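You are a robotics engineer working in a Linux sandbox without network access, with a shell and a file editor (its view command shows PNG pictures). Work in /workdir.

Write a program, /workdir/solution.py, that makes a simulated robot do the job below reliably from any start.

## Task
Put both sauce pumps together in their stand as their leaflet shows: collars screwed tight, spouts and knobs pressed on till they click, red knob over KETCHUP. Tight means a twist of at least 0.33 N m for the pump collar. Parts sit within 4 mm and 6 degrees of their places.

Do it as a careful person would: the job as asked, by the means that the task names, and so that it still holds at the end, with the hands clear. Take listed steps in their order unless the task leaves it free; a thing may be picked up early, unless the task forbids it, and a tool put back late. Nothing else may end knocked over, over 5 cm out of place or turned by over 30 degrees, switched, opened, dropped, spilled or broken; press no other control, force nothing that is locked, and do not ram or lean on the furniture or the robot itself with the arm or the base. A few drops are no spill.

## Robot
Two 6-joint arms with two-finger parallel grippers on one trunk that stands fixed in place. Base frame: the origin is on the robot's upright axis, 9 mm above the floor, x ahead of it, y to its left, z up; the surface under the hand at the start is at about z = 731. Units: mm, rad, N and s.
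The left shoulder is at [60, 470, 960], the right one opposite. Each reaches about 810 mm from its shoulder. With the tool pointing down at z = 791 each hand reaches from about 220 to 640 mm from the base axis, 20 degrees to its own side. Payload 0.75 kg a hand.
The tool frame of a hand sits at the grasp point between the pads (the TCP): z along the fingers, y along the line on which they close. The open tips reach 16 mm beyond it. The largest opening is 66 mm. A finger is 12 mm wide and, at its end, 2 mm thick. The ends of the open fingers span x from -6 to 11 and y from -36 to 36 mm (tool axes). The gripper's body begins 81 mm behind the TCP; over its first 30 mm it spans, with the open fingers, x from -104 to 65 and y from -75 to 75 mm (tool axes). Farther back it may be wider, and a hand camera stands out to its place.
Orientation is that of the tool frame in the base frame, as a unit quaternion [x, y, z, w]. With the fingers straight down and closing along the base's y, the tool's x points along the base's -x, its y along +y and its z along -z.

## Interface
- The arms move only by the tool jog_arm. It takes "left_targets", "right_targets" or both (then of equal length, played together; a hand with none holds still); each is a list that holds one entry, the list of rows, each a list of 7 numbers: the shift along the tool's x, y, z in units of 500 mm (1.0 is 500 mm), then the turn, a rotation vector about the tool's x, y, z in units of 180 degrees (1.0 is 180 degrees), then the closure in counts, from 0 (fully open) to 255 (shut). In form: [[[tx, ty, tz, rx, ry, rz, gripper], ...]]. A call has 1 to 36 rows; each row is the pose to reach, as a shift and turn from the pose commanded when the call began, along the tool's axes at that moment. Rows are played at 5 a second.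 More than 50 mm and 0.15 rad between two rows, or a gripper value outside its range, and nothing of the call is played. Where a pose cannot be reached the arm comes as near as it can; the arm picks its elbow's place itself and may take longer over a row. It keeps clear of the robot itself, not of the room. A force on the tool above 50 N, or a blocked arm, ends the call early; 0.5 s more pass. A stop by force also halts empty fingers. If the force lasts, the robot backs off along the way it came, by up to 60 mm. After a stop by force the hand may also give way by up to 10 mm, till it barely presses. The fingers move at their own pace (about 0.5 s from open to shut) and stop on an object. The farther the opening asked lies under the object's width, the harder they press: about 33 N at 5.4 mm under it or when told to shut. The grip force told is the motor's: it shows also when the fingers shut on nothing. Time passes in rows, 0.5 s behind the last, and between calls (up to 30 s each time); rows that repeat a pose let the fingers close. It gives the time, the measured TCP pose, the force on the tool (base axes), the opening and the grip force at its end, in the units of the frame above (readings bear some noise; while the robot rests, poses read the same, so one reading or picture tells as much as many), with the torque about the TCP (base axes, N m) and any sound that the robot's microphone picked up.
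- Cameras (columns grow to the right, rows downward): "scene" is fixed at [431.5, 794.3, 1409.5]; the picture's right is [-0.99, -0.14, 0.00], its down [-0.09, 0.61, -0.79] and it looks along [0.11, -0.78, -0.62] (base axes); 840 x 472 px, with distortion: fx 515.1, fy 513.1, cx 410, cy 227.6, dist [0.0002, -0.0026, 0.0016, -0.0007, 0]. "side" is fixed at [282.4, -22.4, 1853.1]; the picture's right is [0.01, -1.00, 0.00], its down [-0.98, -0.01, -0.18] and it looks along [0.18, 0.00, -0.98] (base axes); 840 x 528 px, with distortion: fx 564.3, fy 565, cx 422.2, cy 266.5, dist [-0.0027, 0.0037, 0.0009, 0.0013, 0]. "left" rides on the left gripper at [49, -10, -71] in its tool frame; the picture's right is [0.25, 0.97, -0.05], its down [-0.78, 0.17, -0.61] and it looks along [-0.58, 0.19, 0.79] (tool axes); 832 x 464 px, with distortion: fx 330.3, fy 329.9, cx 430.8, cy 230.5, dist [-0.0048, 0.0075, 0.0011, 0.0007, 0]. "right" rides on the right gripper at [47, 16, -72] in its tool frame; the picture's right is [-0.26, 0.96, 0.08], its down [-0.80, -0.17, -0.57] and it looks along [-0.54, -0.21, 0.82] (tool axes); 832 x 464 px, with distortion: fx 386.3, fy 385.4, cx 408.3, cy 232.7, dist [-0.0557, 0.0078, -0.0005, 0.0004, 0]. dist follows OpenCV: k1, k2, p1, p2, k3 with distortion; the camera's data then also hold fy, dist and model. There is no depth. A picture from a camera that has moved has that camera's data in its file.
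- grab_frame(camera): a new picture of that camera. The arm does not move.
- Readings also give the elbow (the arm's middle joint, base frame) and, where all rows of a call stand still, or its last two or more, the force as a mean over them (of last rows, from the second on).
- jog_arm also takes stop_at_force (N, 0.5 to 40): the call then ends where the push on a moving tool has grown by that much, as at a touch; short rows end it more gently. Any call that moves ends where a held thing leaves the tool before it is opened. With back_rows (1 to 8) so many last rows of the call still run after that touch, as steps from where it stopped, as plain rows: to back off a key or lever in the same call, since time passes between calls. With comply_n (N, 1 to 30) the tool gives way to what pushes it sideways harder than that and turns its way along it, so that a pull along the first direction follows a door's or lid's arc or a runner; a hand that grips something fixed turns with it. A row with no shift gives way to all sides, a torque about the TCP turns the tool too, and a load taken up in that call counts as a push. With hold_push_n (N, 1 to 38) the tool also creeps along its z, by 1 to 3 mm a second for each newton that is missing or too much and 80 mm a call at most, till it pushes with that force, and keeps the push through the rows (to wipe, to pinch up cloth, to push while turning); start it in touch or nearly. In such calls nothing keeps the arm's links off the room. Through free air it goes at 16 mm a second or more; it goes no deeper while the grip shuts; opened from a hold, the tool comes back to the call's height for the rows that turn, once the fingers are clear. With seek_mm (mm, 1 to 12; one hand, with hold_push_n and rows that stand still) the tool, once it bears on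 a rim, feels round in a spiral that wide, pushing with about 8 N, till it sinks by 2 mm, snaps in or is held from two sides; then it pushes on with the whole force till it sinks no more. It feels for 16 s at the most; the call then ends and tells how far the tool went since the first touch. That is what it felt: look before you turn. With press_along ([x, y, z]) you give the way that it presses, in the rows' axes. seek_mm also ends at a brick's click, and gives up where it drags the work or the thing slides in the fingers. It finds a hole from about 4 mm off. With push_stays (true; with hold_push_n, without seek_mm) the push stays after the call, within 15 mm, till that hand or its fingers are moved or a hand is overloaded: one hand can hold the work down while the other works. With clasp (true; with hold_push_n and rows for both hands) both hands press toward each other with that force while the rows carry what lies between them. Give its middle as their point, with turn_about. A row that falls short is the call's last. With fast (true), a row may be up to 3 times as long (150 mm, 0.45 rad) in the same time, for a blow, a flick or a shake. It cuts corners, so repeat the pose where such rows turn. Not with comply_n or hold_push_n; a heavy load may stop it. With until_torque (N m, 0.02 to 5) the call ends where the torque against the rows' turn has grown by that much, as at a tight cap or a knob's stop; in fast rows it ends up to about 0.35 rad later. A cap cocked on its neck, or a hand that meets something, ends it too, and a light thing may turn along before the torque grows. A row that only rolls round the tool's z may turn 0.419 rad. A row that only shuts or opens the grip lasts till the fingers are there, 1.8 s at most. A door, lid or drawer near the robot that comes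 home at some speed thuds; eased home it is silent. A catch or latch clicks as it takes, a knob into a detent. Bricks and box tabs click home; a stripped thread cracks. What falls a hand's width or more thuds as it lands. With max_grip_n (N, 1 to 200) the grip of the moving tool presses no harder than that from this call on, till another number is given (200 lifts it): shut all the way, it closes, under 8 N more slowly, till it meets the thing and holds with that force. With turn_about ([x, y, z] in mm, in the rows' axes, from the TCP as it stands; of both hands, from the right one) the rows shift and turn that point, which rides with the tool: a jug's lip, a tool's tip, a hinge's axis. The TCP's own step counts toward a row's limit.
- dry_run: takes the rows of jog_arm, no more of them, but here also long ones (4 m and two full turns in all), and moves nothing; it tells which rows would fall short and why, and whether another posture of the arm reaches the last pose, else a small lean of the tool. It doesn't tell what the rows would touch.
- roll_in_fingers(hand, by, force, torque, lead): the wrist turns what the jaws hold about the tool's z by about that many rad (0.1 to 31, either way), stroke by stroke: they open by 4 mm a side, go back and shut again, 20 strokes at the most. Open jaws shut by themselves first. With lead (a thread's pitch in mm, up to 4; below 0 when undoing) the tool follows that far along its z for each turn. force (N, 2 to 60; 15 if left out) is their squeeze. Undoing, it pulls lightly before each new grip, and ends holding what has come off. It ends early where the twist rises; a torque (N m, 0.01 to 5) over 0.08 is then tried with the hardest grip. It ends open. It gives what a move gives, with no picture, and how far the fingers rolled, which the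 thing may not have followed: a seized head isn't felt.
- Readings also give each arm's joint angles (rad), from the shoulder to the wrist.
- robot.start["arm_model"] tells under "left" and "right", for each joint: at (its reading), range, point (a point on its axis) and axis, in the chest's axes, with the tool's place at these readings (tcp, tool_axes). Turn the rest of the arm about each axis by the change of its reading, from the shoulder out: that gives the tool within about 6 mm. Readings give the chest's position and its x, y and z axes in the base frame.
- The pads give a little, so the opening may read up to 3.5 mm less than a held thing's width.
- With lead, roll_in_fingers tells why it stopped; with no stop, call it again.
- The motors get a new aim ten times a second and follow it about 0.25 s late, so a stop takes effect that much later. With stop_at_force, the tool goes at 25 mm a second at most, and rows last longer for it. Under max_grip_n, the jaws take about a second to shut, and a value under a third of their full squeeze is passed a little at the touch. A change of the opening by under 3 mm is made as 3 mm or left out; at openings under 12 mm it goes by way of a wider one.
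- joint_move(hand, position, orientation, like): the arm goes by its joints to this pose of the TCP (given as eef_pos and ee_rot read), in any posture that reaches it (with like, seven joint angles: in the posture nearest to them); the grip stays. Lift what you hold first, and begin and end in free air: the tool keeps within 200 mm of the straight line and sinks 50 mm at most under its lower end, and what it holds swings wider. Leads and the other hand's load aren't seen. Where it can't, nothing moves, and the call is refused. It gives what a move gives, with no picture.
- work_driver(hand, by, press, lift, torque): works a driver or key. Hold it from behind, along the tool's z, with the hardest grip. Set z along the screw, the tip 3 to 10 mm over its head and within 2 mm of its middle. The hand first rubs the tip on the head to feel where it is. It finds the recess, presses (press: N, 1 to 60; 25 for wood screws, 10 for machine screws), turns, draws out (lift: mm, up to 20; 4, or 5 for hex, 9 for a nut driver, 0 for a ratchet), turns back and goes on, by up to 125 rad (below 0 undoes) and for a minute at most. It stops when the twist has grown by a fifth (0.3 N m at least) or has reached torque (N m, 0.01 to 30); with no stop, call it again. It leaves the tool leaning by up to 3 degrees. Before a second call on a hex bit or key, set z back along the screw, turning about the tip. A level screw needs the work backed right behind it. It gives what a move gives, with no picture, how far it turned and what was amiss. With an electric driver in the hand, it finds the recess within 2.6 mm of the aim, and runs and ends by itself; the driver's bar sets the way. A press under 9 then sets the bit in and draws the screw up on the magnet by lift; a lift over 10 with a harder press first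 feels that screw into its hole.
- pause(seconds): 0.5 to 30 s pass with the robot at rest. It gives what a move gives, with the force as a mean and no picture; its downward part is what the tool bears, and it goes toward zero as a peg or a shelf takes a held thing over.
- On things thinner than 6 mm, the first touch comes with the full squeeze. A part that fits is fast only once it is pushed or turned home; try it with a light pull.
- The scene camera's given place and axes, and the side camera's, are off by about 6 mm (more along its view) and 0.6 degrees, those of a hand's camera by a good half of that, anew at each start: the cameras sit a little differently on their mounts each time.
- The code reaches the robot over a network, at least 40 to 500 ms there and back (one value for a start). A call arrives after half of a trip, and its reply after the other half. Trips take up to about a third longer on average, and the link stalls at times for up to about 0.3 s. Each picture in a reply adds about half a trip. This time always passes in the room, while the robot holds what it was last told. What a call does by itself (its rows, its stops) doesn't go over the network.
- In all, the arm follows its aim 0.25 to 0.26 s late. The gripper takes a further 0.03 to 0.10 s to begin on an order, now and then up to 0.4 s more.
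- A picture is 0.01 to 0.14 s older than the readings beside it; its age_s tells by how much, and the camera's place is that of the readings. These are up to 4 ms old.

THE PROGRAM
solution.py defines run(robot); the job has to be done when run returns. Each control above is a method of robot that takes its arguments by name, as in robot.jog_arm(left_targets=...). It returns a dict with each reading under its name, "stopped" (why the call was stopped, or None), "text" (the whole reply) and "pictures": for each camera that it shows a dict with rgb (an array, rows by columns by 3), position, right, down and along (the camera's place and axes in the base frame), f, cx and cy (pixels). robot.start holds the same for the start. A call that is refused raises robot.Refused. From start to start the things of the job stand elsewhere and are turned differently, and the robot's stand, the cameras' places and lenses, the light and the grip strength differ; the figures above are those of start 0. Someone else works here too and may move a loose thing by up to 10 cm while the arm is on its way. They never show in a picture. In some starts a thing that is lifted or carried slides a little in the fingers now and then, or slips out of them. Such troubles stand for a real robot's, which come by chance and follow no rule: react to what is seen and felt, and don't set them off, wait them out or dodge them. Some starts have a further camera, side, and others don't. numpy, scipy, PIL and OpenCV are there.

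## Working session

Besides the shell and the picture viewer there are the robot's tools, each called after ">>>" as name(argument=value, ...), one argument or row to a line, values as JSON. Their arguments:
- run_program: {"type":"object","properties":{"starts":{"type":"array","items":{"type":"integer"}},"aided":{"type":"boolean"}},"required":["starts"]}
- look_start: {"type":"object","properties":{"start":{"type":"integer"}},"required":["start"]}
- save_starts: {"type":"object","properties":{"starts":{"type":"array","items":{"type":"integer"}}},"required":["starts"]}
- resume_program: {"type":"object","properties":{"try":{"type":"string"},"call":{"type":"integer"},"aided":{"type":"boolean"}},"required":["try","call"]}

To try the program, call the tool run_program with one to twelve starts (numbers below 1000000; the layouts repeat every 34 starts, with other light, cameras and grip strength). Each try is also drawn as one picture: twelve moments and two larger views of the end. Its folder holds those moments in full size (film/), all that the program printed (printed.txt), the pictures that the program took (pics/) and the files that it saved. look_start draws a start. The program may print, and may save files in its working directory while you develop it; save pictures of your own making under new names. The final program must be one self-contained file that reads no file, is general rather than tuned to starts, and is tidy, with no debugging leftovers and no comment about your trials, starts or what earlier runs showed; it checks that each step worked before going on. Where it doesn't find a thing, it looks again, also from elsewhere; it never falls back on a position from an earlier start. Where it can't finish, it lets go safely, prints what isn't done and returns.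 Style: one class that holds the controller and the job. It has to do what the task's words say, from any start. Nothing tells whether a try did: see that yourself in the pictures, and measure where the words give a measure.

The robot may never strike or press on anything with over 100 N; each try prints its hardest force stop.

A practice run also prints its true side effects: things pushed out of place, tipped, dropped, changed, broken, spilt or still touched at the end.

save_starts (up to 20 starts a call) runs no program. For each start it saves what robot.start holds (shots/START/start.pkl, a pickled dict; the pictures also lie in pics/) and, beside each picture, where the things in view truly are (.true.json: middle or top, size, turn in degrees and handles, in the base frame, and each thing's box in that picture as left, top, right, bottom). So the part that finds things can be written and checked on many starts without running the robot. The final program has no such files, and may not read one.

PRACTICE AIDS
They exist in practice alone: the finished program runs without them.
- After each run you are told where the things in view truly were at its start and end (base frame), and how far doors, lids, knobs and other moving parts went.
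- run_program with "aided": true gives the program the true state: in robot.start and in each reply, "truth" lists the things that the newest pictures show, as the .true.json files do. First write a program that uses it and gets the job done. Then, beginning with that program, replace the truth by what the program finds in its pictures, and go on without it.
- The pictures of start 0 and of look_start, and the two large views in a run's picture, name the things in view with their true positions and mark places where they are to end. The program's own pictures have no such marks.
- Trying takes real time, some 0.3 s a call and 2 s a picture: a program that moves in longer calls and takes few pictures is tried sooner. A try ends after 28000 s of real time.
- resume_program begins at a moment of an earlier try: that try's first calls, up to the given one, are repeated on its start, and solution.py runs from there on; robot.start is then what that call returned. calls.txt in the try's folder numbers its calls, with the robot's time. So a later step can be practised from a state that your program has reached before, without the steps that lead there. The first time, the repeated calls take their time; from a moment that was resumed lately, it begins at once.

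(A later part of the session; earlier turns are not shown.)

View /workdir/v/a.png

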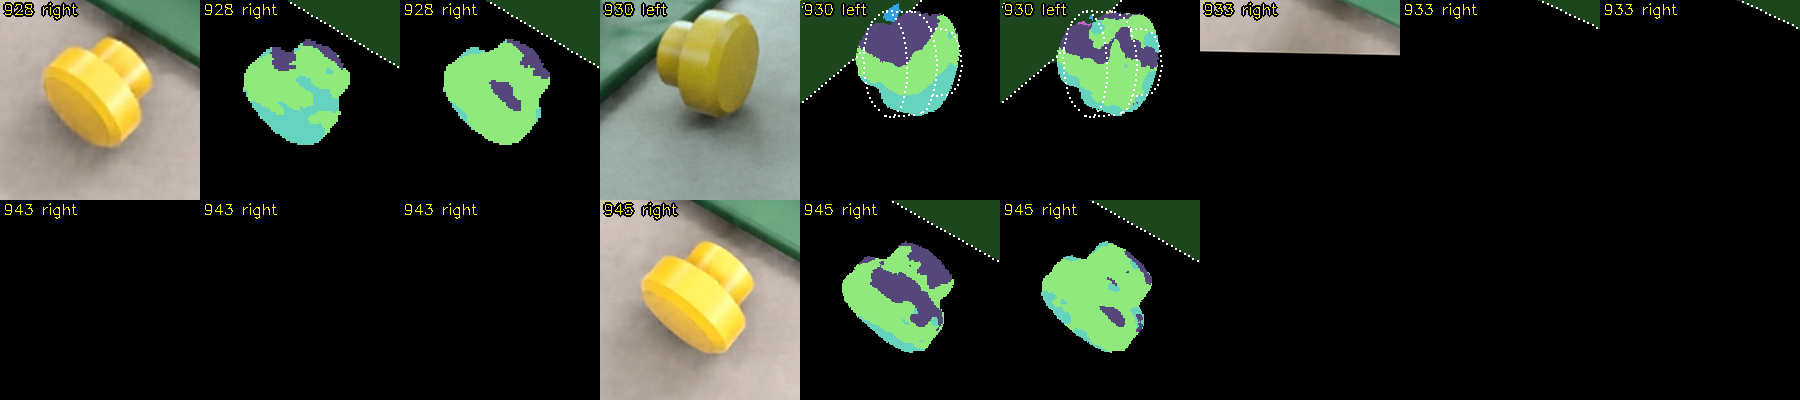

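```bash
cd /workdir && cat code/b_sight.py code/e_know.py
```

```text
# ------------------------------------------------------------------------------------------------- pictures

CHANNELS = (32, 48, 80, 96, 96)
COLOUR_MIX = np.array([[1.4, 8, 0], [1.4, -8, -8], [1.4, 0, 8]], "f")
BEYOND = 255


def load_net():
    """The net's layers as (weights, bias); the weights are stored as whole steps."""
    shapes = [(48, 32), (288, 32)]
    for a, b in zip(CHANNELS, CHANNELS[1:]):
        shapes += [(4 * a, b), (9 * b, b), (9 * b, b)]
    for a, b in zip(CHANNELS[::-1], CHANNELS[-2::-1]):
        shapes += [(a, b), (9 * b, b)]
    data, layers = io.BytesIO(lzma.decompress(base64.b85decode("".join(WEIGHTS.split())))), []
    for rows, columns in shapes + [(32, len(LABELS))]:
        step, bias = np.frombuffer(data.read(4 * columns), "<f2").astype("f").reshape(2, -1)
        layers.append((np.frombuffer(data.read(rows * columns), "i1").reshape(rows, columns) * step, bias))
    return layers


def segment(net, rgb):
    """The label of each pixel of an upright picture."""
    layers = iter(net)

    def relu(x):
        return np.maximum(x, 0)

    def mix(x):
        weights, bias = next(layers)
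        return (x.reshape(-1, len(weights)) @ weights + bias).reshape(*x.shape[:2], -1)

    def convolve(x):
        (weights, bias), (h, w, c) = next(layers), x.shape
        flat, y = np.pad(x, ((1, 2), (1, 1), (0, 0))).reshape(-1, c), np.tile(bias, (h * (w + 2), 1))
        for k, tap in enumerate(weights.reshape(9, c, -1)):
            y += flat[k // 3 * (w + 2) + k % 3:][:len(y)] @ tap
        return y.reshape(h, w + 2, -1)[:, :w]

    height, width = rgb.shape[:2]
    x = np.pad(rgb, ((0, -height % 32), (0, -width % 32), (0, 0)), "edge").astype("f")
    x = np.pad((np.sqrt(x / 255) - .62) @ COLOUR_MIX, ((1, 1), (1, 1), (0, 0)))
    x, finer = relu(convolve(relu(mix(np.lib.stride_tricks.sliding_window_view(x, (4, 4, 3))[::2, ::2])))), []
    for _ in CHANNELS[1:]:
        finer.append(x)
        x = relu(mix(x.reshape(x.shape[0] // 2, 2, x.shape[1] // 2, -1).swapaxes(1, 2)))
        x = relu(x + convolve(relu(convolve(x))))
    while finer:
        x = relu(finer.pop() + cv2.resize(mix(relu(x)), None, fx=2, fy=2))
        x = x + convolve(x)
    return cv2.resize(mix(x), None, fx=2, fy=2).argmax(2)[:height, :width].astype("u1")


def camera_pose(picture):
    axes = np.transpose([picture["right"], picture["down"], picture["along"]])
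    return pose(turn(turn_vector(axes)), picture["position"])


def develop(net, picture):
    """A view: the picture as a pinhole camera would take it, with its labels."""
    rgb, focal, cx, cy = np.ascontiguousarray(picture["rgb"], "u1"), picture["f"], picture["cx"], picture["cy"]
    real, ideal = (np.array([[focal, 0, cx], [0, fy, cy], [0, 0, 1]]) for fy in (picture.get("fy", focal), focal))
    distortion = np.array(picture.get("dist", np.zeros(5)), float)
    maps = cv2.initUndistortRectifyMap(real, distortion, None, ideal, rgb.shape[1::-1], cv2.CV_32FC1)
    rgb = cv2.remap(rgb, *maps, cv2.INTER_CUBIC, borderMode=cv2.BORDER_REPLICATE)
    quarters = round(np.arctan2(picture["right"][2], -picture["down"][2]) / (90 * DEG))
    labels = np.rot90(segment(net, np.rot90(rgb, quarters)), -quarters)
    labels = np.pad(np.where(labels == L.mustard, L.ketchup, labels)[3:-3, 3:-3], 3, constant_values=BEYOND)
    return Record(rgb=rgb, labels=labels, focal=focal, centre=np.array([cx, cy]), camera=None,
                  depth=np.broadcast_to(1e4, labels.shape))


def pixels_at(view, points):
    """The rows and columns of points (x, y) of the plane one unit before the camera."""
    column, row = np.moveaxis((points * view.focal + view.centre + .5).astype(int), -1, 0)
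    return row.clip(0, view.labels.shape[0] - 1), column.clip(0, view.labels.shape[1] - 1)


def labels_at(view, points):
    return view.labels[pixels_at(view, points)]


def flattened(points):
    return points[..., :2] / np.maximum(points[..., 2:], 1)


def rays_through(view, rows, columns):
    return np.c_[(np.c_[columns, rows] - view.centre) / view.focal, np.ones(len(rows))]


def edge_offsets(view, edge, reach):
    """By how many pixels the borders in a view lie outside an outline, and how far each can be trusted."""
    steps, each = reach[:, None] * np.linspace(-1, 1, 42), np.arange(len(reach))
    points = (edge.P[:, :2] / edge.P[:, 2:])[:, None] + edge.normal[:, None] * steps[..., None] / view.focal
    found = ALIKE[labels_at(view, points)]
    beyond = ALIKE[labels_at(view, points[:, 1:] + edge.normal[:, None] * 1.5 / view.focal)]
    inside = found == edge.inside[:, None]
    expected = (found[:, 1:] == edge.outside[:, None]) | (beyond == edge.outside[:, None])
    likely = expected | (np.maximum(beyond, found[:, 1:]) <= L.holder) & (edge.inside[:, None] > L.holder)
    middles = (steps[:, 1:] + steps[:, :-1]) / 2
    doubt = np.where(inside[:, :-1] & ~inside[:, 1:] & likely, np.abs(middles) + ~expected * reach[:, None] / 2, np.inf)
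    best = doubt.argmin(1)
    trust = np.isfinite(doubt[each, best]) * np.where(expected[each, best], 1, .4)
    hidden = (found[:, 14:28] == BEYOND) | (found[:, 14:28] == L.robot) & (edge.inside[:, None] != L.robot)
    return middles[each, best], trust, hidden.any(1)


# -------------------------------------------------------------------------------------------------- the job

FAINT, PLAIN = .2, .45
HASTY, THOROUGH = 1, 14
TIGHT, VERY_TIGHT = .42, .6
PASSING, SLIDING = (.2, .2, .2, .6, .6, .6), (.6, 2.6, .6, .8, .25, .8)


class PumpAssembly:
    """Knows where things are, moves the arms and does the job.

    All that has a place is a frame in one tree: parts hang from the mat, from the part that they sit in or from a
    hand. One Kalman filter holds these frames, the common scale of the parts and the offsets of the joints.
    A step that goes wrong raises RuntimeError and is tried again from what is then seen.
    """

    def __init__(self, robot):
        self.robot, self.net, self.random = robot, load_net(), np.random.default_rng(0)
        self.frames, self.parts, self.views, self.arms, self.cameras, self.seated = [], [], [], [], {}, {}
        self.offsets, self.moves, self.clicks = np.r_[-.03, np.zeros(12)], 0, 0
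        self.surveyed, self.troubled, self.wanted = False, False, None
        self.P = np.diag(np.r_[.04, np.tile([.6, .5, .6, 1.7, 1.7, 4], 2) * DEG] ** 2)
        self.mat = self.add_frame(None, np.eye(4), np.zeros(6), "mat")
        self.stand = self.add_part(STAND, (0, 0, .2, .7, .7, 0))
        self.landmarks = [self.mat] + [self.add_frame(self.mat, np.eye(4), (0, 0, 0, 1.5, 1.5, 0), f"holder{number}")
                                       for number in range(len(HOLDERS))]
        self.add_frame(self.mat, pose(about(Y, .52), (165, 0, 0)), shape="leaflets")
        for number, hand in enumerate(HANDS):
            self.arms.append(Record(hand=hand, shoulder=np.array([60., 470 * SIDE[hand], 960]), opening=WIDE_OPEN,
                                    slot=slice(1 + 6 * number, 7 + 6 * number), trim=np.zeros(6),
                                    parked=np.array([-.1 * SIDE[hand], -.45, 1.95, 0, 1.25, 0]), aim=None,
                                    in_step=False, held=None, squeeze=FULL_SQUEEZE, last_opening=WIDE_OPEN))
        self.note(robot.start)
        for arm, other in zip(self.arms, self.arms[::-1]):
            arm.other, arm.last_seen = other, arm.reading
            arm.tool = self.add_frame(None, np.eye(4), PASSING, arm=arm)
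            arm.fingers = [self.add_frame(arm.tool, np.eye(4), shape="finger") for _ in range(2)]
            arm.mount = inverse(arm.reading) @ camera_pose(robot.start["pictures"][arm.hand])
            self.cameras[arm.hand] = self.add_frame(arm.tool, arm.mount, (.35, .35, .35, 3, 3, 4))
        for name, picture in robot.start["pictures"].items():
            if name not in HANDS:
                self.cameras[name] = self.add_frame(None, camera_pose(picture), (.5, .5, .5, 7, 7, 7))

    # ------------------------------------------------------------------------------------- where things are

    @property
    def scale(self):
        return np.exp(self.offsets[0])

    def add_frame(self, parent, T, spread=None, shape=None, arm=None):
        frame = Record(parent=parent, T=T, shape=shape, arm=arm, slot=None, known=True, number=len(self.frames),
                       scales=shape not in (None, "finger"))
        self.frames.append(frame)
        if spread is not None:
            frame.slot, self.P = slice(len(self.P), len(self.P) + 6), np.pad(self.P, (0, 6))
            self.loosen(frame, spread)
        return frame

    def add_part(self, kind, spread):
        part = self.add_frame(self.mat, np.eye(4), spread, kind.name)
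        vars(part).update(kind=kind, known=kind is STAND, bay=None, fit=None, doubted=False, home=False,
                          picks=0, misses=0, shunned=0, red=.3)
        self.parts.append(part)
        return part

    def blur(self, frame, spread):
        """Makes a frame more unsure by a spread (degrees, mm); a held part turns about the grip."""
        root = np.diag(np.multiply(spread, [DEG] * 3 + [1] * 3))
        if frame.scales and frame.parent and frame.parent.arm:
            root[3:, :3] = skew(TIPS / 2 - frame.T[:3, 3]) @ root[:3, :3]
        self.P[frame.slot, frame.slot] += root @ root.T

    def loosen(self, frame, spread, keep=0.):
        """Makes a frame as unsure as the spread says, keeping a share of what was known."""
        self.P[frame.slot] *= keep
        self.P[:, frame.slot] *= keep
        self.blur(frame, np.multiply(spread, np.sqrt(1 - keep ** 2)))

    def size(self, frame):
        return self.scale if frame and frame.scales else 1

    def angles(self, arm):
        return arm.q + self.offsets[arm.slot]

    def base_of(self, frame):
        if frame.parent:
            return self.pose_of(frame.parent)
        return links(frame.arm.shoulder, self.angles(frame.arm))[3] if frame.arm else np.eye(4)

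    def pose_of(self, frame):
        return self.base_of(frame) @ stretched(frame.T, self.size(frame.parent))

    def in_world(self, frame, T):
        return self.pose_of(frame) @ stretched(T, self.size(frame))

    def in_frame(self, frame, W):
        return stretched(inverse(self.pose_of(frame)) @ W, 1 / self.size(frame))

    def hang(self, part, parent, spread):
        part.T, part.parent = self.in_frame(parent, self.pose_of(part)), parent
        self.loosen(part, spread)

    def twists(self, frame):
        """How a frame turns and shifts, about the origin, with each of the filter's unknowns."""
        J, base = self.twists(frame.parent) if frame.parent else np.zeros((6, len(self.P))), self.base_of(frame)
        R, shift = base[:3, :3], base[:3, :3] @ frame.T[:3, 3] * self.size(frame.parent)
        if frame.arm:
            J[:, frame.arm.slot] = joint_twists(frame.arm.shoulder, self.angles(frame.arm))
        if frame.parent and frame.parent.scales:
            J[3:, 0] += shift
        if frame.slot:
            J[:, frame.slot] = np.block([[R, 0 * R], [skew(base[:3, 3] + shift) @ R, R * self.size(frame.parent)]])
        return J

    def belief(self):
        return self.offsets, [frame.T for frame in self.frames], self.P.copy()

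    def believe(self, belief, step=None):
        self.offsets, poses, self.P = belief[0], belief[1], belief[2].copy()
        for frame, T in zip(self.frames, poses):
            frame.T = nudged(T, step[frame.slot]) if frame.slot and step is not None else T
        if step is not None:
            self.offsets = self.offsets + step[:len(self.offsets)]

    # ---------------------------------------------------------------------------------------------- looking

    def in_sight(self, view):
        """The frames that a view may show, and their meshes and poses in its camera."""
        to_camera, frames, items = inverse(self.pose_of(view.camera)), [], []
        for frame in self.frames:
            if frame.shape and frame.known and (view.moves == self.moves or not frame.parent or not frame.parent.arm):
                shape, M = MESHES[frame.shape], scaled(to_camera @ self.pose_of(frame), self.size(frame))
                middle = apply(M, shape.middle)
                if (np.abs(middle[:2]) < middle[2] * view.centre * 1.1 / view.focal + 1.7 * shape.radius).all():
                    frames.append(frame)
                    items.append((shape, M))
        return frames, items

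    def fit(self, views, wanted, shaken=False):
        """Fits all that is unsure to the outlines of some frames; gives (points matched, points due) for each.

        The sides of a long part count only as far as its ends match too.
        """
        start, step, numbers = self.belief(), np.zeros(len(self.P)), {frame.number for frame in wanted}
        if shaken:
            step = self.random.multivariate_normal(step, self.P, check_valid="ignore", method="eigh")
            self.believe(start, step)
        for cooling in .55 ** np.arange(12):
            H, g, widest, tally = np.zeros_like(self.P), np.zeros_like(step), 0, np.zeros((len(self.frames), 4))
            for view in views:
                frames, items = self.in_sight(view)
                which = [k for k, frame in enumerate(frames) if frame.number in numbers
                         and (frame.shape != "finger" or frame.parent is view.camera.parent)]
                edge, C = outline(items, view.focal, 9, which), self.pose_of(view.camera)
                slope = np.c_[edge.normal, -(edge.normal * edge.P[:, :2]).sum(1) / edge.P[:, 2]] @ C[:3, :3].T
                zoom = view.focal / edge.P[:, 2]
                rows = np.c_[np.cross(apply(C, edge.P), slope), slope] * zoom[:, None]
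                spread, moves, camera = np.zeros(len(rows)), {}, self.twists(view.camera)
                for k in np.unique(edge.item):
                    A, own = self.twists(frames[k]) - camera, edge.item == k
                    A[3:, 0] -= C[:3, :3] @ items[k][1][:3, 3] * frames[k].scales
                    spread[own], moves[k] = np.sqrt(np.abs((rows[own] @ (A @ self.P @ A.T) * rows[own]).sum(1))), A
                spread, grain = np.minimum(spread, 25) * cooling, np.hypot(.6, .2 * zoom)
                offset, trust, hidden = edge_offsets(view, edge, 2.5 * spread + 4 * grain)
                weight = trust / (1 + (offset / (1.5 * grain + 1.2 * spread)) ** 2) ** 2 / (grain ** 2 + spread ** 2 / 10)
                for k, A in moves.items():
                    own = edge.item == k
                    terms = np.c_[rows[own], offset[own], grain[own]]
                    S = terms.T @ (terms * weight[own, None]) * 25 / (25 + own.sum())
                    S -= np.outer(S[7], S[7]) / (S[7, 7] + 6)
                    H, g = H + A.T @ S[:6, :6] @ A, g + A.T @ S[:6, 6]
                    marks, M = own & ~hidden & [(trust > 0) & (np.abs(offset) < 2 * grain), own], items[k][1]
                    ends = (np.abs((edge.P - M[:3, 3]) @ M[:3, 1]) > 90 * self.scale ** 2) & (frames[k].shape in LONG)
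                    tally[frames[k].number] += np.r_[marks, marks & ends].sum(1)
                    widest = max(widest, np.median(spread[own] / grain[own]))
            P = np.linalg.solve(np.eye(len(H)) + self.P @ H, self.P)
            step = P @ (g + H @ step)
            self.believe(start, step)
            if widest < .6 and cooling < 1:
                break
        self.P, (matched, due, ends_matched, ends_due) = (P + P.T) / 2, tally.T
        return np.c_[np.minimum(matched, 2.5 * due * (ends_matched + 1) / (ends_due + 1)), due]

    def take_in(self, pictures):
        """Corrects what is known by new pictures, and notes which parts do not show where they should."""
        views = [develop(self.net, picture) for picture in pictures.values()]
        for view, name in zip(views, pictures):
            view.camera, view.moves = self.cameras[name], self.moves
        wanted, fingers = self.landmarks + self.parts, []
        for arm in self.arms:
            if arm.hand in pictures:
                self.note_pose(arm, camera_pose(pictures[arm.hand]) @ inverse(arm.mount), arm.q)
            keep, arm.last_seen = np.exp(-span(arm.last_seen, arm.reading) / 150), arm.reading
            arm.tool.T = nudged(np.eye(4), gap(np.eye(4), arm.tool.T) * keep)
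            self.loosen(arm.tool, PASSING, keep)
            for finger, side in zip(arm.fingers, (np.eye(4), MIRROR)):
                finger.T = side @ pose(at=Y * arm.width / 2)
            fingers += arm.fingers * (not self.surveyed)
        start, tries = self.belief(), []
        while len(tries) < (2 if self.surveyed else 12) and not any(found.quality > .62 for found in tries):
            matched, due = self.fit(views, wanted + fingers, bool(tries)).T
            quality = sum(matched[frame.number] for frame in wanted) / (sum(due[frame.number] for frame in wanted) + 10)
            tries.append(Record(quality=quality, belief=self.belief(), matched=matched, due=due))
            self.believe(start)
        best = max(tries, key=lambda found: found.quality)
        for part in self.parts:
            part.fit = best.matched[part.number] / best.due[part.number] if best.due[part.number] >= 20 else None
        amiss = [part.number for part in self.parts if part.fit is not None and part.fit < .3]
        if amiss and self.surveyed:
            self.fit(views, [frame for frame in wanted if frame.number not in amiss])
        elif best.quality > .4 or self.surveyed:
            self.believe(best.belief)
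        else:
            return 0
        for view in views:
            view.camera = Record(parent=self.mat, T=self.in_frame(self.mat, self.pose_of(view.camera)), slot=None,
                                 arm=None)
        self.views = self.views[-11:] + views
        return best.quality

    def pictures(self, *cameras):
        return {name: self.listen(self.robot.grab_frame(camera=name))["pictures"][name] for name in cameras}

    def look(self, *cameras):
        """Takes pictures in; a loose part that does not show at its place is followed if it plainly stands nearby."""
        self.take_in(self.pictures(*cameras))
        for part in self.parts * self.surveyed:
            if part.parent is self.mat and part.bay is None and part.fit is not None:
                was, belief, part.doubted = part.T, self.belief(), part.fit < FAINT
                if part.doubted and self.find(part, self.views[-len(cameras):], HASTY) > PLAIN and part.flat:
                    part.doubted = norm((part.T - was)[:3, 3]) > 150
                if part.doubted:
                    self.believe(belief)
                    part.known, part.fit = True, 0

    def inspect(self, part, *cameras):
        """Looks at a part and tells whether it may be there; where it shows badly, poses farther off are tried."""
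        def score(poses):
            return likeness(part.kind, self.in_frame(self.mat, self.in_world(part.parent, poses)), views)

        self.look(*cameras)
        views, loose = self.views[-len(cameras):], part.parent is self.mat
        if part.fit is not None and part.fit < PLAIN:
            tries, former = [(part.fit, self.belief())], score(part.T)
            self.loosen(part, (2.5, 12, 2.5, 5, 1, 5) if part.parent.arm else (5, 5, 8, 4, 4, 1 if loose else 4))
            start = self.belief()
            poses = nudged(part.T, 1.5 * self.random.multivariate_normal(np.zeros(6), self.P[part.slot, part.slot], 1000))
            slides = np.outer(range(-100, 101, 20) if part.shape in LONG else [0], Y)
            for part.T in [*part.T @ pose(at=slides), *poses[np.argsort(-score(poses))[:4]]]:
                matched, due = self.fit(views, [part])[part.number]
                if matched > max(PLAIN, part.fit + .15) * (due + 5) and score(part.T) > former - .1:
                    tries.append((matched / (due + 5), self.belief()))
                self.believe(start)
            part.fit, best = max(tries, key=lambda found: found[0])
            self.believe(best)
        return part.fit is None or part.fit > FAINT or not loose and score(part.T) > .3

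    def ground(self, points, margin=0):
        """The height of the mat or the table under points of the mat's frame."""
        return np.where((np.abs(points[..., :2] + (19.9, 0)) + margin < (159.9, 410.2)).all(-1), 0, TABLE_Z)

    def unexplained(self, kind, view):
        """A view without those labels of a kind of part that known parts explain, and with the depth of what is built."""
        worth, labels, C, (frames, items) = kind.worth, view.labels.copy(), view.camera.T, self.in_sight(view)
        rows, columns = np.nonzero(worth[labels] > .5)
        rays, taken = rays_through(view, rows, columns), np.zeros_like(labels)
        landing = apply(C, rays * -C[2, 3] / np.minimum(rays @ C[2, :3], -.01)[:, None])
        taken[rows, columns] = cast([item for item in items if worth[item[0].labels].max() > .5], rays)[1]
        taken = (cv2.dilate(taken, np.ones((9, 9)))[rows, columns] > 0) | (np.abs(landing[:, :2] + (40, 0)) > (350, 620)).any(1)
        labels[rows[taken], columns[taken]] = BEYOND
        border = cv2.morphologyEx(labels, cv2.MORPH_GRADIENT, np.ones((5, 5)))[rows, columns] > 0
        hints = self.random.permutation(np.flatnonzero(border & ~taken))[::2][:40]
        pieces = np.searchsorted(kind.pieces, ALIKE[labels[rows[hints], columns[hints]]])
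        sights = np.c_[0 * rays + C[:3, 3], rays @ C[:3, :3].T, labels[rows, columns]][~taken]
        grid = np.mgrid[4:labels.shape[0]:8, 4:labels.shape[1]:8]
        built = [item for frame, item in zip(frames, items) if frame is self.stand or getattr(frame, "bay", None) is not None]
        depth = cv2.erode(cast(built, rays_through(view, *grid.reshape(2, -1)))[0].reshape(grid[0].shape).astype("f"), None)
        depth = cv2.resize(depth, labels.shape[::-1], interpolation=cv2.INTER_NEAREST)
        labels[np.isin(labels, STAND.shape.labels) & (worth[labels] < 0)] = L.room
        return Record(**{**vars(view), "labels": labels, "depth": depth}, sights=sights, hints=rays[hints, :2], pieces=pieces)

    def scatter(self, kind, sights, count):
        """Random poses of a kind of part, each on a line of sight that shows its label; the first ones rest on the ground."""
        origin, ray, label = np.split(self.random.choice(sights, count), [3, 6], axis=1)
        leans = self.random.normal(size=(count, 3)) * self.random.choice([.15, .4, 1.5], (count, 1))
        leans[:1200] = 0
        poses = pose(turn(leans) @ about(Z, self.random.uniform(0, 2 * np.pi, count))) @ self.random.choice(kind.rests, count)
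        poses = shifted(poses, -apply(poses, kind.corners.reshape(-1, 3))[..., 2:].min(1) * Z)
        dot = kind.dots[(self.random.random((count, len(kind.dots))) + (kind.names == label)).argmax(1)]
        dot, fall = (poses @ pose(at=dot))[:, :3, 3], np.minimum(ray[:, 2:], -.02)
        level = np.where(np.arange(count) < 900, self.ground(origin + ray * (dot - origin)[:, 2:] / fall),
                         TABLE_Z + 140 * self.random.random(count) ** 2)
        return shifted(poses, origin + ray * (level[:, None] + (dot - origin)[:, 2:]) / fall - dot)

    def guesses(self, kind, views, effort=THOROUGH):
        """Place by place, likely poses (in the mat's frame) of a kind of part among the pixels that nothing known explains."""
        def score(poses):
            points = apply(poses, kind.corners.reshape(-1, 3)[::3])
            rests = np.interp((points[..., 2] - self.ground(points)).min(1), [-30, -2, 3, 20], [-1, 0, 0, -.05])
            return likeness(kind, poses, views) + coverage(kind, poses, views) + rests * len(views)

        def climb(poses):
            for size in .7 ** np.arange(9):
                steps = self.random.normal(0, size, (len(poses), 16, 6)) * np.repeat([.25, 1 + kind.shape.radius / 9], 3)
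                steps[:, 0], steps[:, 2::2] = 0, steps[:, 2::2] * [.2, .2, 1, 1, 1, .2]
                tries = nudged(poses[:, None] @ middle, steps) @ inverse(middle)
                scores = score(tries.reshape(-1, 4, 4)).reshape(len(poses), -1)
                poses = tries[np.arange(len(poses)), scores.argmax(1)][np.argsort(-scores.max(1))]
                poses = distinct(kind, poses, .3, int(5 + 14 * effort * size ** 2))
            return poses

        views, effort = [self.unexplained(kind, view) for view in views], max(round(effort / len(views)), 1)
        sights, middle = np.concatenate([view.sights for view in views]), pose(at=kind.dots.mean(0))
        if len(sights) < 12:
            return
        berths = [self.berth(kind, bay) for bay in kind.bays]
        poses = np.r_[self.scatter(kind, sights, 1500 * effort),
                      [self.in_frame(self.mat, self.in_world(berth.host, berth.T)) for berth in berths]]
        poses, turned = poses[np.argsort(-score(poses))], turned_round(kind, kind.rests)
        quarters = (middle @ pose(Rotation.create_group("O").as_matrix()) @ inverse(middle))[:24 * (effort > 1)]
        for _ in range(4):
            best = climb(distinct(kind, poses[:99 * effort], .4, 12 * effort))
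            foot = ((best[0] - turned) @ middle)[:, :3, 3] * [1, 1, 0] + apply(best[0], kind.shape.V)[:, 2].min() * Z
            near = climb(np.r_[shifted(turned, foot), best, best[0] @ quarters])
            scores = score(near)
            yield near[scores > max(.9 * scores[0], .3)]
            poses = poses[np.argsort(norm(((poses - best[0]) @ middle)[:, :2, 3]) < 50, kind="stable")]

    def find(self, part, views, effort=THOROUGH):
        """Seeks a part in some views, anywhere but in mid-air; tells how well it fits there."""
        self.hang(part, self.mat, np.zeros(6))
        former, part.known, tries = [part.T] if part.known else [], False, [(0, part.T)]
        for poses in itertools.chain([former], self.guesses(part.kind, views, effort)):
            for part.T in poses:
                for _ in range(2):
                    part.known = True
                    self.loosen(part, (5, 5, 6, 3, 3, 2.5))
                    matched, due = self.fit(views, [part])[part.number]
                    if matched > .3 * (due + 15) and self.clearance(part, self.pose_of(part)[None], self.obstacles(part), 12) < 12:
                        tries.append((matched / (due + 15), part.T))
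                    if not .15 < matched / (due + 15) < .75:
                        break
            part.known = False
            if max(found[0] for found in tries) > .6:
                break
        part.fit, part.T = max(tries, key=lambda found: found[0])
        part.known = bool(part.fit > 0)
        self.lay(part, 1.5)
        if part.known and part.kind.name == "knob":
            part.red = self.redness(part, L.knob)
        return part.fit

    def lay(self, part, slack):
        """Takes a loose part not to sink into the ground, and to rest flat on it if it nearly does."""
        kind, points = part.kind, apply(part.T, part.kind.shape.V)
        sunk = (self.ground(points, 6) - points[:, 2]).max()
        part.T, part.flat = shifted(part.T, max(sunk - 1.2 * (kind.name != "ball"), 0) * Z), False
        middle = apply(part.T, kind.shape.middle)
        if kind.name == "ball":
            part.T, part.flat = pose(at=middle - kind.shape.middle), sunk > -3
            return self.loosen(part, (0, 0, 0, slack, slack, 1))
        if kind.turns == ROUND:
            part.T = part.T @ pose(about(Z, np.arctan2(part.T[2, 1], part.T[2, 0])))
        for up in kind.rests[:2, 2, :3] if kind.name == "spout" else [*kind.rests[:, 2, :3], -Z]:
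            flat = swung(part.T, aligning(part.T[:3, :3] @ up, Z), middle)
            air, rocking = apply(flat, kind.shape.V)[:, 2].min() - self.ground(middle), .3 if abs(up[2]) > .99 else 1
            if part.T[2, :3] @ up > .9 and span(flat, part.T, max(kind.shape.radius, 40)) < 3.5 and abs(air) < 3:
                part.T, part.flat = shifted(flat, -air * Z), True
                return self.loosen(part, (rocking, rocking, slack, slack, slack, .5))
        return self.loosen(part, (2.5, 2.5, 1.5 * slack, slack, slack, 1))

    def redness(self, frame, label, side=0):
        """How red the pixels with a label are on a frame, or on its one side."""
        colours = [np.zeros((0, 3))]
        for view in self.views:
            rows, columns = np.nonzero(view.labels == label)
            rays, M = rays_through(view, rows, columns), inverse(self.in_frame(frame, self.pose_of(view.camera)))
            depth, _, owner = cast([(MESHES[frame.shape], M)], rays)
            colours.append(view.rgb[rows, columns][(owner == 0) & (apply(inverse(M), rays * depth[:, None])[:, 1] * side >= 0)])
        red, green, _ = np.concatenate(colours).T
        return np.median((red - green) / (red + green + 1)) if len(red) else 0
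```

```bash
cd /workdir && cat code/d_parts.py
```

```text
# ------------------------------------------------------------------------------------------------ the parts

TABLE_Z, ROUND = -10, 24
COMPASS = about(Z, 2.4 * np.arange(96)) @ about(Y, np.arccos(np.linspace(-.99, .99, 96))) @ Z


def solid(z0, z1, outer=0, inner=-9999, at=(0, 0), half=(0, 0)):
    """What lies between two heights and between two distances from a rectangle."""
    return Record(at=np.array([*at, (z0 + z1) / 2], "f"), half=np.array([*half, (z1 - z0) / 2], "f"),
                  inner=inner, outer=outer)


def distance_to(body, points):
    def corner(a, b):
        return np.hypot(np.maximum(a, 0), np.maximum(b, 0)) + np.minimum(np.maximum(a, b), 0)

    x, y, z = (np.abs(points[..., k] - body.at[k]) - body.half[k] for k in range(3))
    radius = corner(x, y)
    return corner(np.maximum(radius - body.outer, body.inner - radius), z)


SOLIDS = {
    "stand": [solid(0, 84.2, half=(59.4, 111.8)), solid(0, 11.5, 0, -2.9, (TRAY_X, 0), (31.6, 107)),
              solid(0, 8.1, at=(-32.6, 0), half=(92, 111.8))],
    "mat": [solid(0, height, outer, at=(x, y)) for x, y, outer, _, height in HOLDERS],
    "ground": [solid(-99, -1.5, at=(-19.9, 0), half=(159.9, 410.2)), solid(-999, TABLE_Z - 1.5, half=(999, 999))],
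    "leaflets": [solid(0, 315, at=(95, 0), half=(105, 480))],
    "platform": [solid(0, 838, half=(205, 720))],
    "pan": [solid(0, 14, 5, 2.1, half=(21.5, 95)), solid(0, 3, 4, half=(21.5, 95))],
    "grate": [solid(0, 16, 0, -2.5, half=(21.5, 94.5)), solid(8, 16, half=(21.5, 94.5))],
    "jar": [solid(0, 92, 7, 4.4, half=(43, 38)), solid(0, 3, 6, half=(43, 38))],
    "lid": [solid(6, 8.1, half=(52, 47)), solid(0, 6, 0, -2, half=(45.5, 40.5)),
            solid(8, 24.6, 18.9, at=(NECK_X, 0)), solid(8, 22.5, 10.4, at=(SOCKET_X, 0))],
    "barrel": [solid(0, 85, 13.7), solid(85, 95, 17.5, 12)],
    "ball": [solid(0, 16, 7.5)],
    "spring": [solid(0, 50, 10)],
    "plunger": [solid(0, 13, 10.3), solid(13, 73, 5.9)],
    "collar": [solid(0, 26.5, 24.4)],
    "knob": [solid(0, 15, 13.9), solid(15, 30, 21)],
    "spout": [solid(14.3, 33, 8.5), solid(0, 52, 4.65), solid(47.6, 57, 4.65, at=(-30, 0), half=(26, 0)),
              solid(33.7, 50, 4.65, at=(-62, 0))],
}


def grips(point, width, azimuths=(0,), tilts=range(-170, 181, 10), banks=(0,), beyond=8, lowest=-99, cost=0, play=9):
    """Grips that pinch a part at a point, with the tips so far beyond it but not under a lowest height.

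    Each is (pose of the tips in the part, width, opening on the way there, cost); the angles are in degrees.
    """
    found = []
    for azimuth, tilt, bank in itertools.product(azimuths, tilts, banks):
        T = pose(tool_axes(azimuth * DEG, tilt * DEG, bank * DEG), point) @ pose(at=beyond * Z)
        rise = max(lowest - T[2, 3] + 5 * abs(T[2, 0]), 0)
        for extra, more in ((play, 0), (.6 * play, .8))[:1 + (play > 6)]:
            found.append((shifted(T, rise * Z), width, min(width + 2 * extra, WIDE_OPEN), cost + more))
    return found


def edge_grips(x, y, thickness):
    """Grips on both faces of a flat part at a point of its edge."""
    found = grips((np.hypot(x, y), 0, thickness / 2), thickness, (90,), range(-60, 61, 15), (90,), beyond=3, cost=4, play=6)
    return [(pose(about(Z, np.arctan2(y, x))) @ tips, *rest) for tips, *rest in found]


def resting(shape, ups):
    """Poses in which a mesh touches the ground over the origin, each with one of some directions pointing up."""
    return np.array([pose(R, -(R @ shape.middle) * [1, 1, 0] - (shape.V @ R[2]).min() * Z)
                     for R in (aligning(np.array(up, float), Z) for up in ups)])


def visibility(shape, dots):
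    """For each direction of the compass, which of some dots on a mesh can be seen from there."""
    found = []
    for way in COMPASS:
        M = pose(aligning(way, -Z), 250 * Z) @ pose(at=-shape.middle)
        points = apply(M, dots)
        found.append(cast([(shape, M)], points / points[:, 2:])[0] > points[:, 2] - .5)
    return np.array(found)


def part_kind(name, host, seat, mouth, drop, turns, ups, holds, pushes=()):
    """What is known of a kind of part.

    It belongs at a seat in its host. On the way down it first meets the assembly at the height of its mouth
    above that seat, and it is let go at the height of its drop. It looks the same so many times in a turn about
    z, and it can rest with any of the ups pointing up. It is carried with one of the holds and put in with up to its
    force, after which it may stand proud by some mm; a push fit is then pressed home with one of the pushes.
    """
    shape, random = MESHES[name], np.random.default_rng(0)
    likes = pose(about(Z, np.arange(turns) * 2 * np.pi / turns))
    flips = {"ball": np.arange(0, 71, 10), "spring": np.array([0, 180])}.get(name, np.zeros(1))
    likes = (likes[:, None] @ swung(np.eye(4), about(Y, -flips * DEG), shape.middle)).reshape(-1, 4, 4)
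    corners = shape.V[shape.F]
    area = norm(np.cross(corners[:, 1] - corners[:, 0], corners[:, 2] - corners[:, 0]))
    share = area / np.bincount(shape.labels, area)[shape.labels] ** .7
    face = np.searchsorted(np.cumsum(share), (np.arange(96) + .5) / 96 * share.sum())
    dots = (corners[face] * random.dirichlet([1, 1, 1], 96)[..., None]).sum(1)
    cloud = (corners[:, None] * random.dirichlet([.4] * 3, (len(corners), 24))[..., None]).sum(2).reshape(-1, 3)
    cloud = cloud[np.unique((cloud / (3 + shape.radius / 6)).round(), True, axis=0)[1]]
    pieces = np.unique(ALIKE[shape.labels])
    extremes = [V[(V @ COMPASS[::3].T).argmax(0)] for V in (corners[ALIKE[shape.labels] == piece].reshape(-1, 3) for piece in pieces)]
    worth = np.full(256, .3 if name == "stand" else -.15)
    worth[[L.room, L.mat]], worth[[L.robot, BEYOND]], worth[np.isin(ALIKE, ALIKE[shape.labels])] = -1, 0, .6
    holds, pushes = (Record(**dict(zip(("tips", "widths", "openings", "costs"), map(np.array, zip(*rows))))) if rows else None
                     for rows in (holds, pushes))
    return Record(name=name, host=host, seat=np.array(seat, float), mouth=mouth, drop=drop, turns=turns, likes=likes,
                  proud={"plunger": 36, "collar": 15, "knob": 9, "spout": 10}.get(name, 2.6),
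                  force={"plunger": 35, "knob": 7, "spout": 7}.get(name, 0),
                  bays=(0,) if name in ("pan", "grate") else (1, -1), rests=resting(shape, ups), shape=shape,
                  worth=worth, pieces=pieces, corners=np.array(extremes), dots=dots, names=shape.labels[face], visible=visibility(shape, dots), cloud=cloud, holds=holds, pushes=pushes)


LEANS, BELOW, AROUND = range(-70, 71, 5), range(115, 246, 5), range(0, 360, 15)
TIPPED = [(*side, rise) for side in ((1, 0), (-1, 0), (0, 1), (0, -1)) for rise in (.85, .5)]
KINDS = {kind.name: kind for kind in (
    part_kind("pan", "stand", (TRAY_X, 0, 8.2), 3.3, 0, 2, [Z, -Z, X],
              sum((grips((-25.1, y, 10), 2.8, (90, 270), LEANS, lowest=5.5, cost=abs(y) / 15, play=5)
                   for y in (-40, -20, 0, 20, 40)), grips((0, 98.6, 10), 2.8, (0, 180), LEANS, lowest=5.5, cost=6, play=5))
              + sum((grips((0, y, 6), 53, (90, 270), beyond=3, cost=3, play=6) for y in (-30, 0, 30)), [])
              + edge_grips(21, 0, 14)),
    part_kind("grate", "pan", (0, 0, 3.3), 10.7, 5, 2, [Z, -Z, X],
              sum((grips((0, y, 13), 43, (90, 270), LEANS, lowest=8, cost=abs(y) / 10, play=5)
                   + grips((0, y, 6), 43, (90, 270), BELOW, beyond=4, play=5) for y in (-40, -20, 0, 20, 40)), [])
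              + grips((20.2, 0, 2), 2.5, (90, 270), BELOW, beyond=2, cost=4, play=5)
              + edge_grips(18, 0, 16)),
    part_kind("jar", "stand", (0, BAY_Y, 8.2), 76, 0, 2, [Z, X, Y],
              grips((48.8, 0, 87), 2.4, (90, 270), LEANS, lowest=80.5, play=6)
              + grips((0, 43.8, 87), 2.4, (0, 180), LEANS, lowest=80.5, play=6)),
    part_kind("lid", "jar", (0, 0, 86.3), 6, 0, 1, [Z],
              grips((NECK_X, 0, 19), 37.4, AROUND, range(-40, 61, 10), beyond=7, lowest=10.5)
              + sum((grips((x, y, -1.3), 2, (0, 180), BELOW, beyond=3, play=6) for x in (-20, 0, 20) for y in (39.5, -39.5)), [])
              + edge_grips(0, 39, 8) + edge_grips(0, -39, 8) + edge_grips(45, 0, 8) + edge_grips(-46, 0, 8)),
    part_kind("barrel", "lid", (NECK_X, 0, -60.4), 85, 7, ROUND, [Z, (1, 0, .046), -Z],
              grips((0, 0, 90), 35, beyond=9, lowest=81) + grips((0, 0, 90), 35, beyond=2, cost=4)),
    part_kind("ball", "barrel", (0, 0, 6.7), 91, 91, ROUND, [Z],
              grips((0, 0, 8), 16, tilts=(0,), beyond=5.5) + grips((0, 0, 8), 16, tilts=(0,), beyond=2.5, cost=4, play=4)),
    part_kind("spring", "barrel", (0, 0, 8.3), 86.7, 60, ROUND, [Z, X],
              grips((0, 0, 41), 20, beyond=7.5) + grips((0, 0, 41), 20, beyond=2.5, cost=4, play=4)),
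    part_kind("plunger", "barrel", (0, 0, 58.4), 36.6, 0, ROUND, [Z, (1, 0, -.075)],
              grips((0, 0, 58), 11.8, beyond=9) + grips((0, 0, 50), 11.8, beyond=5.5, cost=1)
              + grips((0, 0, 7), 20.6, beyond=2.5, cost=4, play=4),
              grips((0, 0, 63), 11.8, beyond=9)),
    part_kind("collar", "lid", (NECK_X, 0, 12.3), 59, 8, ROUND, [Z, X, -Z],
              grips((0, 0, 15), 48.6, beyond=8)),
    part_kind("knob", "plunger", (0, 0, 60), 13, 2, ROUND, [Z, X, -Z, (.9, 0, .43)],
              grips((0, 0, 21), 42, beyond=8),
              grips((3, 0, 0), 0, tilts=range(10, 61, 10), beyond=0, lowest=31, play=0)),
    part_kind("spout", "lid", (SOCKET_X, 0, 8.2), 14.3, 2, 1, [(.08, 1, -.035), (.08, -1, -.035), Z],
              sum((grips((x, 0, 52.3), 9.3, banks=(90, -90), beyond=3.8, cost=5, play=7) for x in (-20, -40)),
                  grips((0, 0, 26), 17, AROUND, range(-90, 91, 10), beyond=6.5)),
              sum((grips((6.5, 0, 0), 9.3, (azimuth,), range(10, 81, 10), beyond=0, lowest=34.5, cost=abs(azimuth) / 3, play=6)
                   for azimuth in range(-20, 21, 5)), [])),
)}
LONG, HIDDEN = ("pan", "grate"), ("ball", "spring")
STAND = part_kind("stand", "mat", (0, 0, 0), 0, 0, 1, [Z], ())


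def nearest_like(kind, W, like, scale=1):
    """Of the poses in which a part looks as at W, the one that is turned most like another."""
    if kind.name == "ball":
        return shifted(like, apply(W - like, kind.shape.middle * scale))
    poses = W @ stretched(kind.likes, scale)
    W = poses[(poses[:, :3, :3] * like[:3, :3]).sum((1, 2)).argmax()]
    return W @ pose(about(Z, heading(inverse(W) @ like))) if kind.turns == ROUND else W


def turned_round(kind, rests):
    """Some poses of a part, each turned about z by steps until it looks the same again."""
    return np.array([pose(about(Z, azimuth * DEG)) @ rest for rest in rests
                     for azimuth in range(0, 360 // kind.turns if abs(rest[2, 2]) > .99 else 360, 30)])


def distinct(kind, poses, apart, most):
    """The first few of some poses of a part that differ by more than an angle, or by a like shift."""
    found, middle, ball = [], pose(at=kind.dots.mean(0)), kind.name == "ball"
    while len(poses) and len(found) < most:
        found.append(poses[0])
        twins = poses[0] @ kind.likes[:1 if ball else None] @ middle
        turned = np.einsum("aij,bij->ab", poses[:, :3, :3], twins[:, :3, :3]).max(1) < 1 + 2 * np.cos(apart)
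        poses = poses[turned & (not ball) | (norm((poses @ middle - twins[0])[:, :3, 3]) > 30 * apart)]
    return np.array(found)


def likeness(kind, poses, views):
    """How well the labels in some views agree with a part at each of some poses in the mat's frame."""
    total = 0
    for view in views:
        M = inverse(view.camera.T) @ poses
        points = apply(M, kind.dots)
        rows, columns = pixels_at(view, flattened(points))
        found, clear = view.labels[rows, columns], points[..., 2] < view.depth[rows, columns] + 4
        front = clear & kind.visible[((inverse(M)[..., :3, 3] - kind.shape.middle) @ COMPASS.T).argmax(-1)]
        total = (total + (kind.worth[found] * clear).sum(-1) / (clear.sum(-1) + 2)
                 + .6 * (front & (found == kind.names)).sum(-1) / (front.sum(-1) + 1))
    return total


def coverage(kind, poses, views):
    """How well a part at each of some poses covers the hints in some views: pixels on the borders of its labels."""
    total, ways = 0, about(Z, np.arange(12) * np.pi / 6)[:, :2, 0].T.astype("f")
    for view in views:
        points = apply(inverse(view.camera.T) @ poses[:, None], kind.corners).astype("f")
        nearest = points[..., 2].min(2)[:, view.pieces]
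        outside = (view.hints @ ways - (flattened(points) @ ways).max(2)[:, view.pieces]).max(2) * nearest
        shows = (nearest > 15) & (nearest < view.depth[pixels_at(view, view.hints)] + 4)
        total = total + (shows / (1 + outside.clip(0) / (1 + kind.shape.radius / 25))).sum(1) / 40
    return total


def backed(T, by):
    """A tool pose drawn back, half along the fingers and half along z, but not along the line on which they close."""
    up = Z - T[..., :3, 1] * T[..., 2, 1:2]
    return shifted(T, unit(up * np.sign(.3 - T[..., 2, 2:3]) - T[..., :3, 2]) * by)
```

```bash
cd /workdir && grep -n "ALIKE\|^LABELS" -A3 code/a_geom.py | head -60; grep -n '"knob"' -A4 code/a_geom.py; grep -n "WILD" tools/synth.py | head -30; wc tools/synth.py tools/train.py
```

```text
120:LABELS = ("room mat holder robot rim wall well tray ketchup mustard pan pan_in grate grate_side jar jar_in lid "
121-          "lid_under neck neck_in socket socket_in barrel flange bore ball spring spring_end rod piston collar "
122-          "collar_top collar_in knob knob_top stem tube hub plug").split()
123-L = Record(**{name: number for number, name in enumerate(LABELS)})
124:ALIKE = np.where(np.isin(np.arange(256), [L.tube, L.hub, L.plug]), L.rod, np.arange(256))
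125-
126-
127-def loft(rings, labels):
--
311:    label = ALIKE[label]
312-    seen = (depth.max(0) > P[:, 2] * (1 - 2.8 / focal)) & (owner == item).any(0) & (label[0] != label[1])
313-    flip = owner[0] != item
314-    normal, label = np.where(flip[:, None], -normal, normal), np.where(flip, label[::-1], label)
244:    "knob": [lathe([(None, 0), (13.9, 0), (13.9, 14), (21, 15), (21, 27), (18.1, 30), (None, 30)],
245-                   [L.stem] * 2 + [L.knob] * 2 + [L.knob_top] * 2)],
246-    "spout": [lathe([(None, 0), (3.5, 0), (4.6, 1.5), (4.6, 14.3), (8.5, 14.3), (8.5, 33), (None, 33)],
247-                    [L.plug] * 3 + [L.hub] * 3, n=20),
248-              pipe([(0, 33), (0, 42.3), (-.6, 46.7), (-2.5, 49.8), (-5.7, 51.7), (-10, 52.3), (-50.6, 52.3), (-55, 51.6),
27:WILD=os.environ.get('WILD');import sol as S_
71:    if WILD:stage=rng.choice([0,0,0,1,1,1,2,3,4,4,5,6,6,7,10,12,14,15,16,18])
73:    if (PLACE or WILD) and P(.35):items=items[:-3]
99:    if WILD:
109:    n=min(stage,19) if P(.8) or PLACE or WILD else rng.integers(min(stage,19),20);k,s=order[n];side=s if P(.8) else -s;T=parts[n][1];mode=rng.choice(['pick','lift','place','done'],p=[.15,.1,.55,.2] if PLACE else [.75,.25,0,0] if WILD else [.33,.17,.4,.1])
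126:    for _ in range(6 if WILD else 5 if extra else 1 if PLACE else 2):
  161   665 13795 tools/synth.py
  155   401 12758 tools/train.py
  316  1066 26553 total
```

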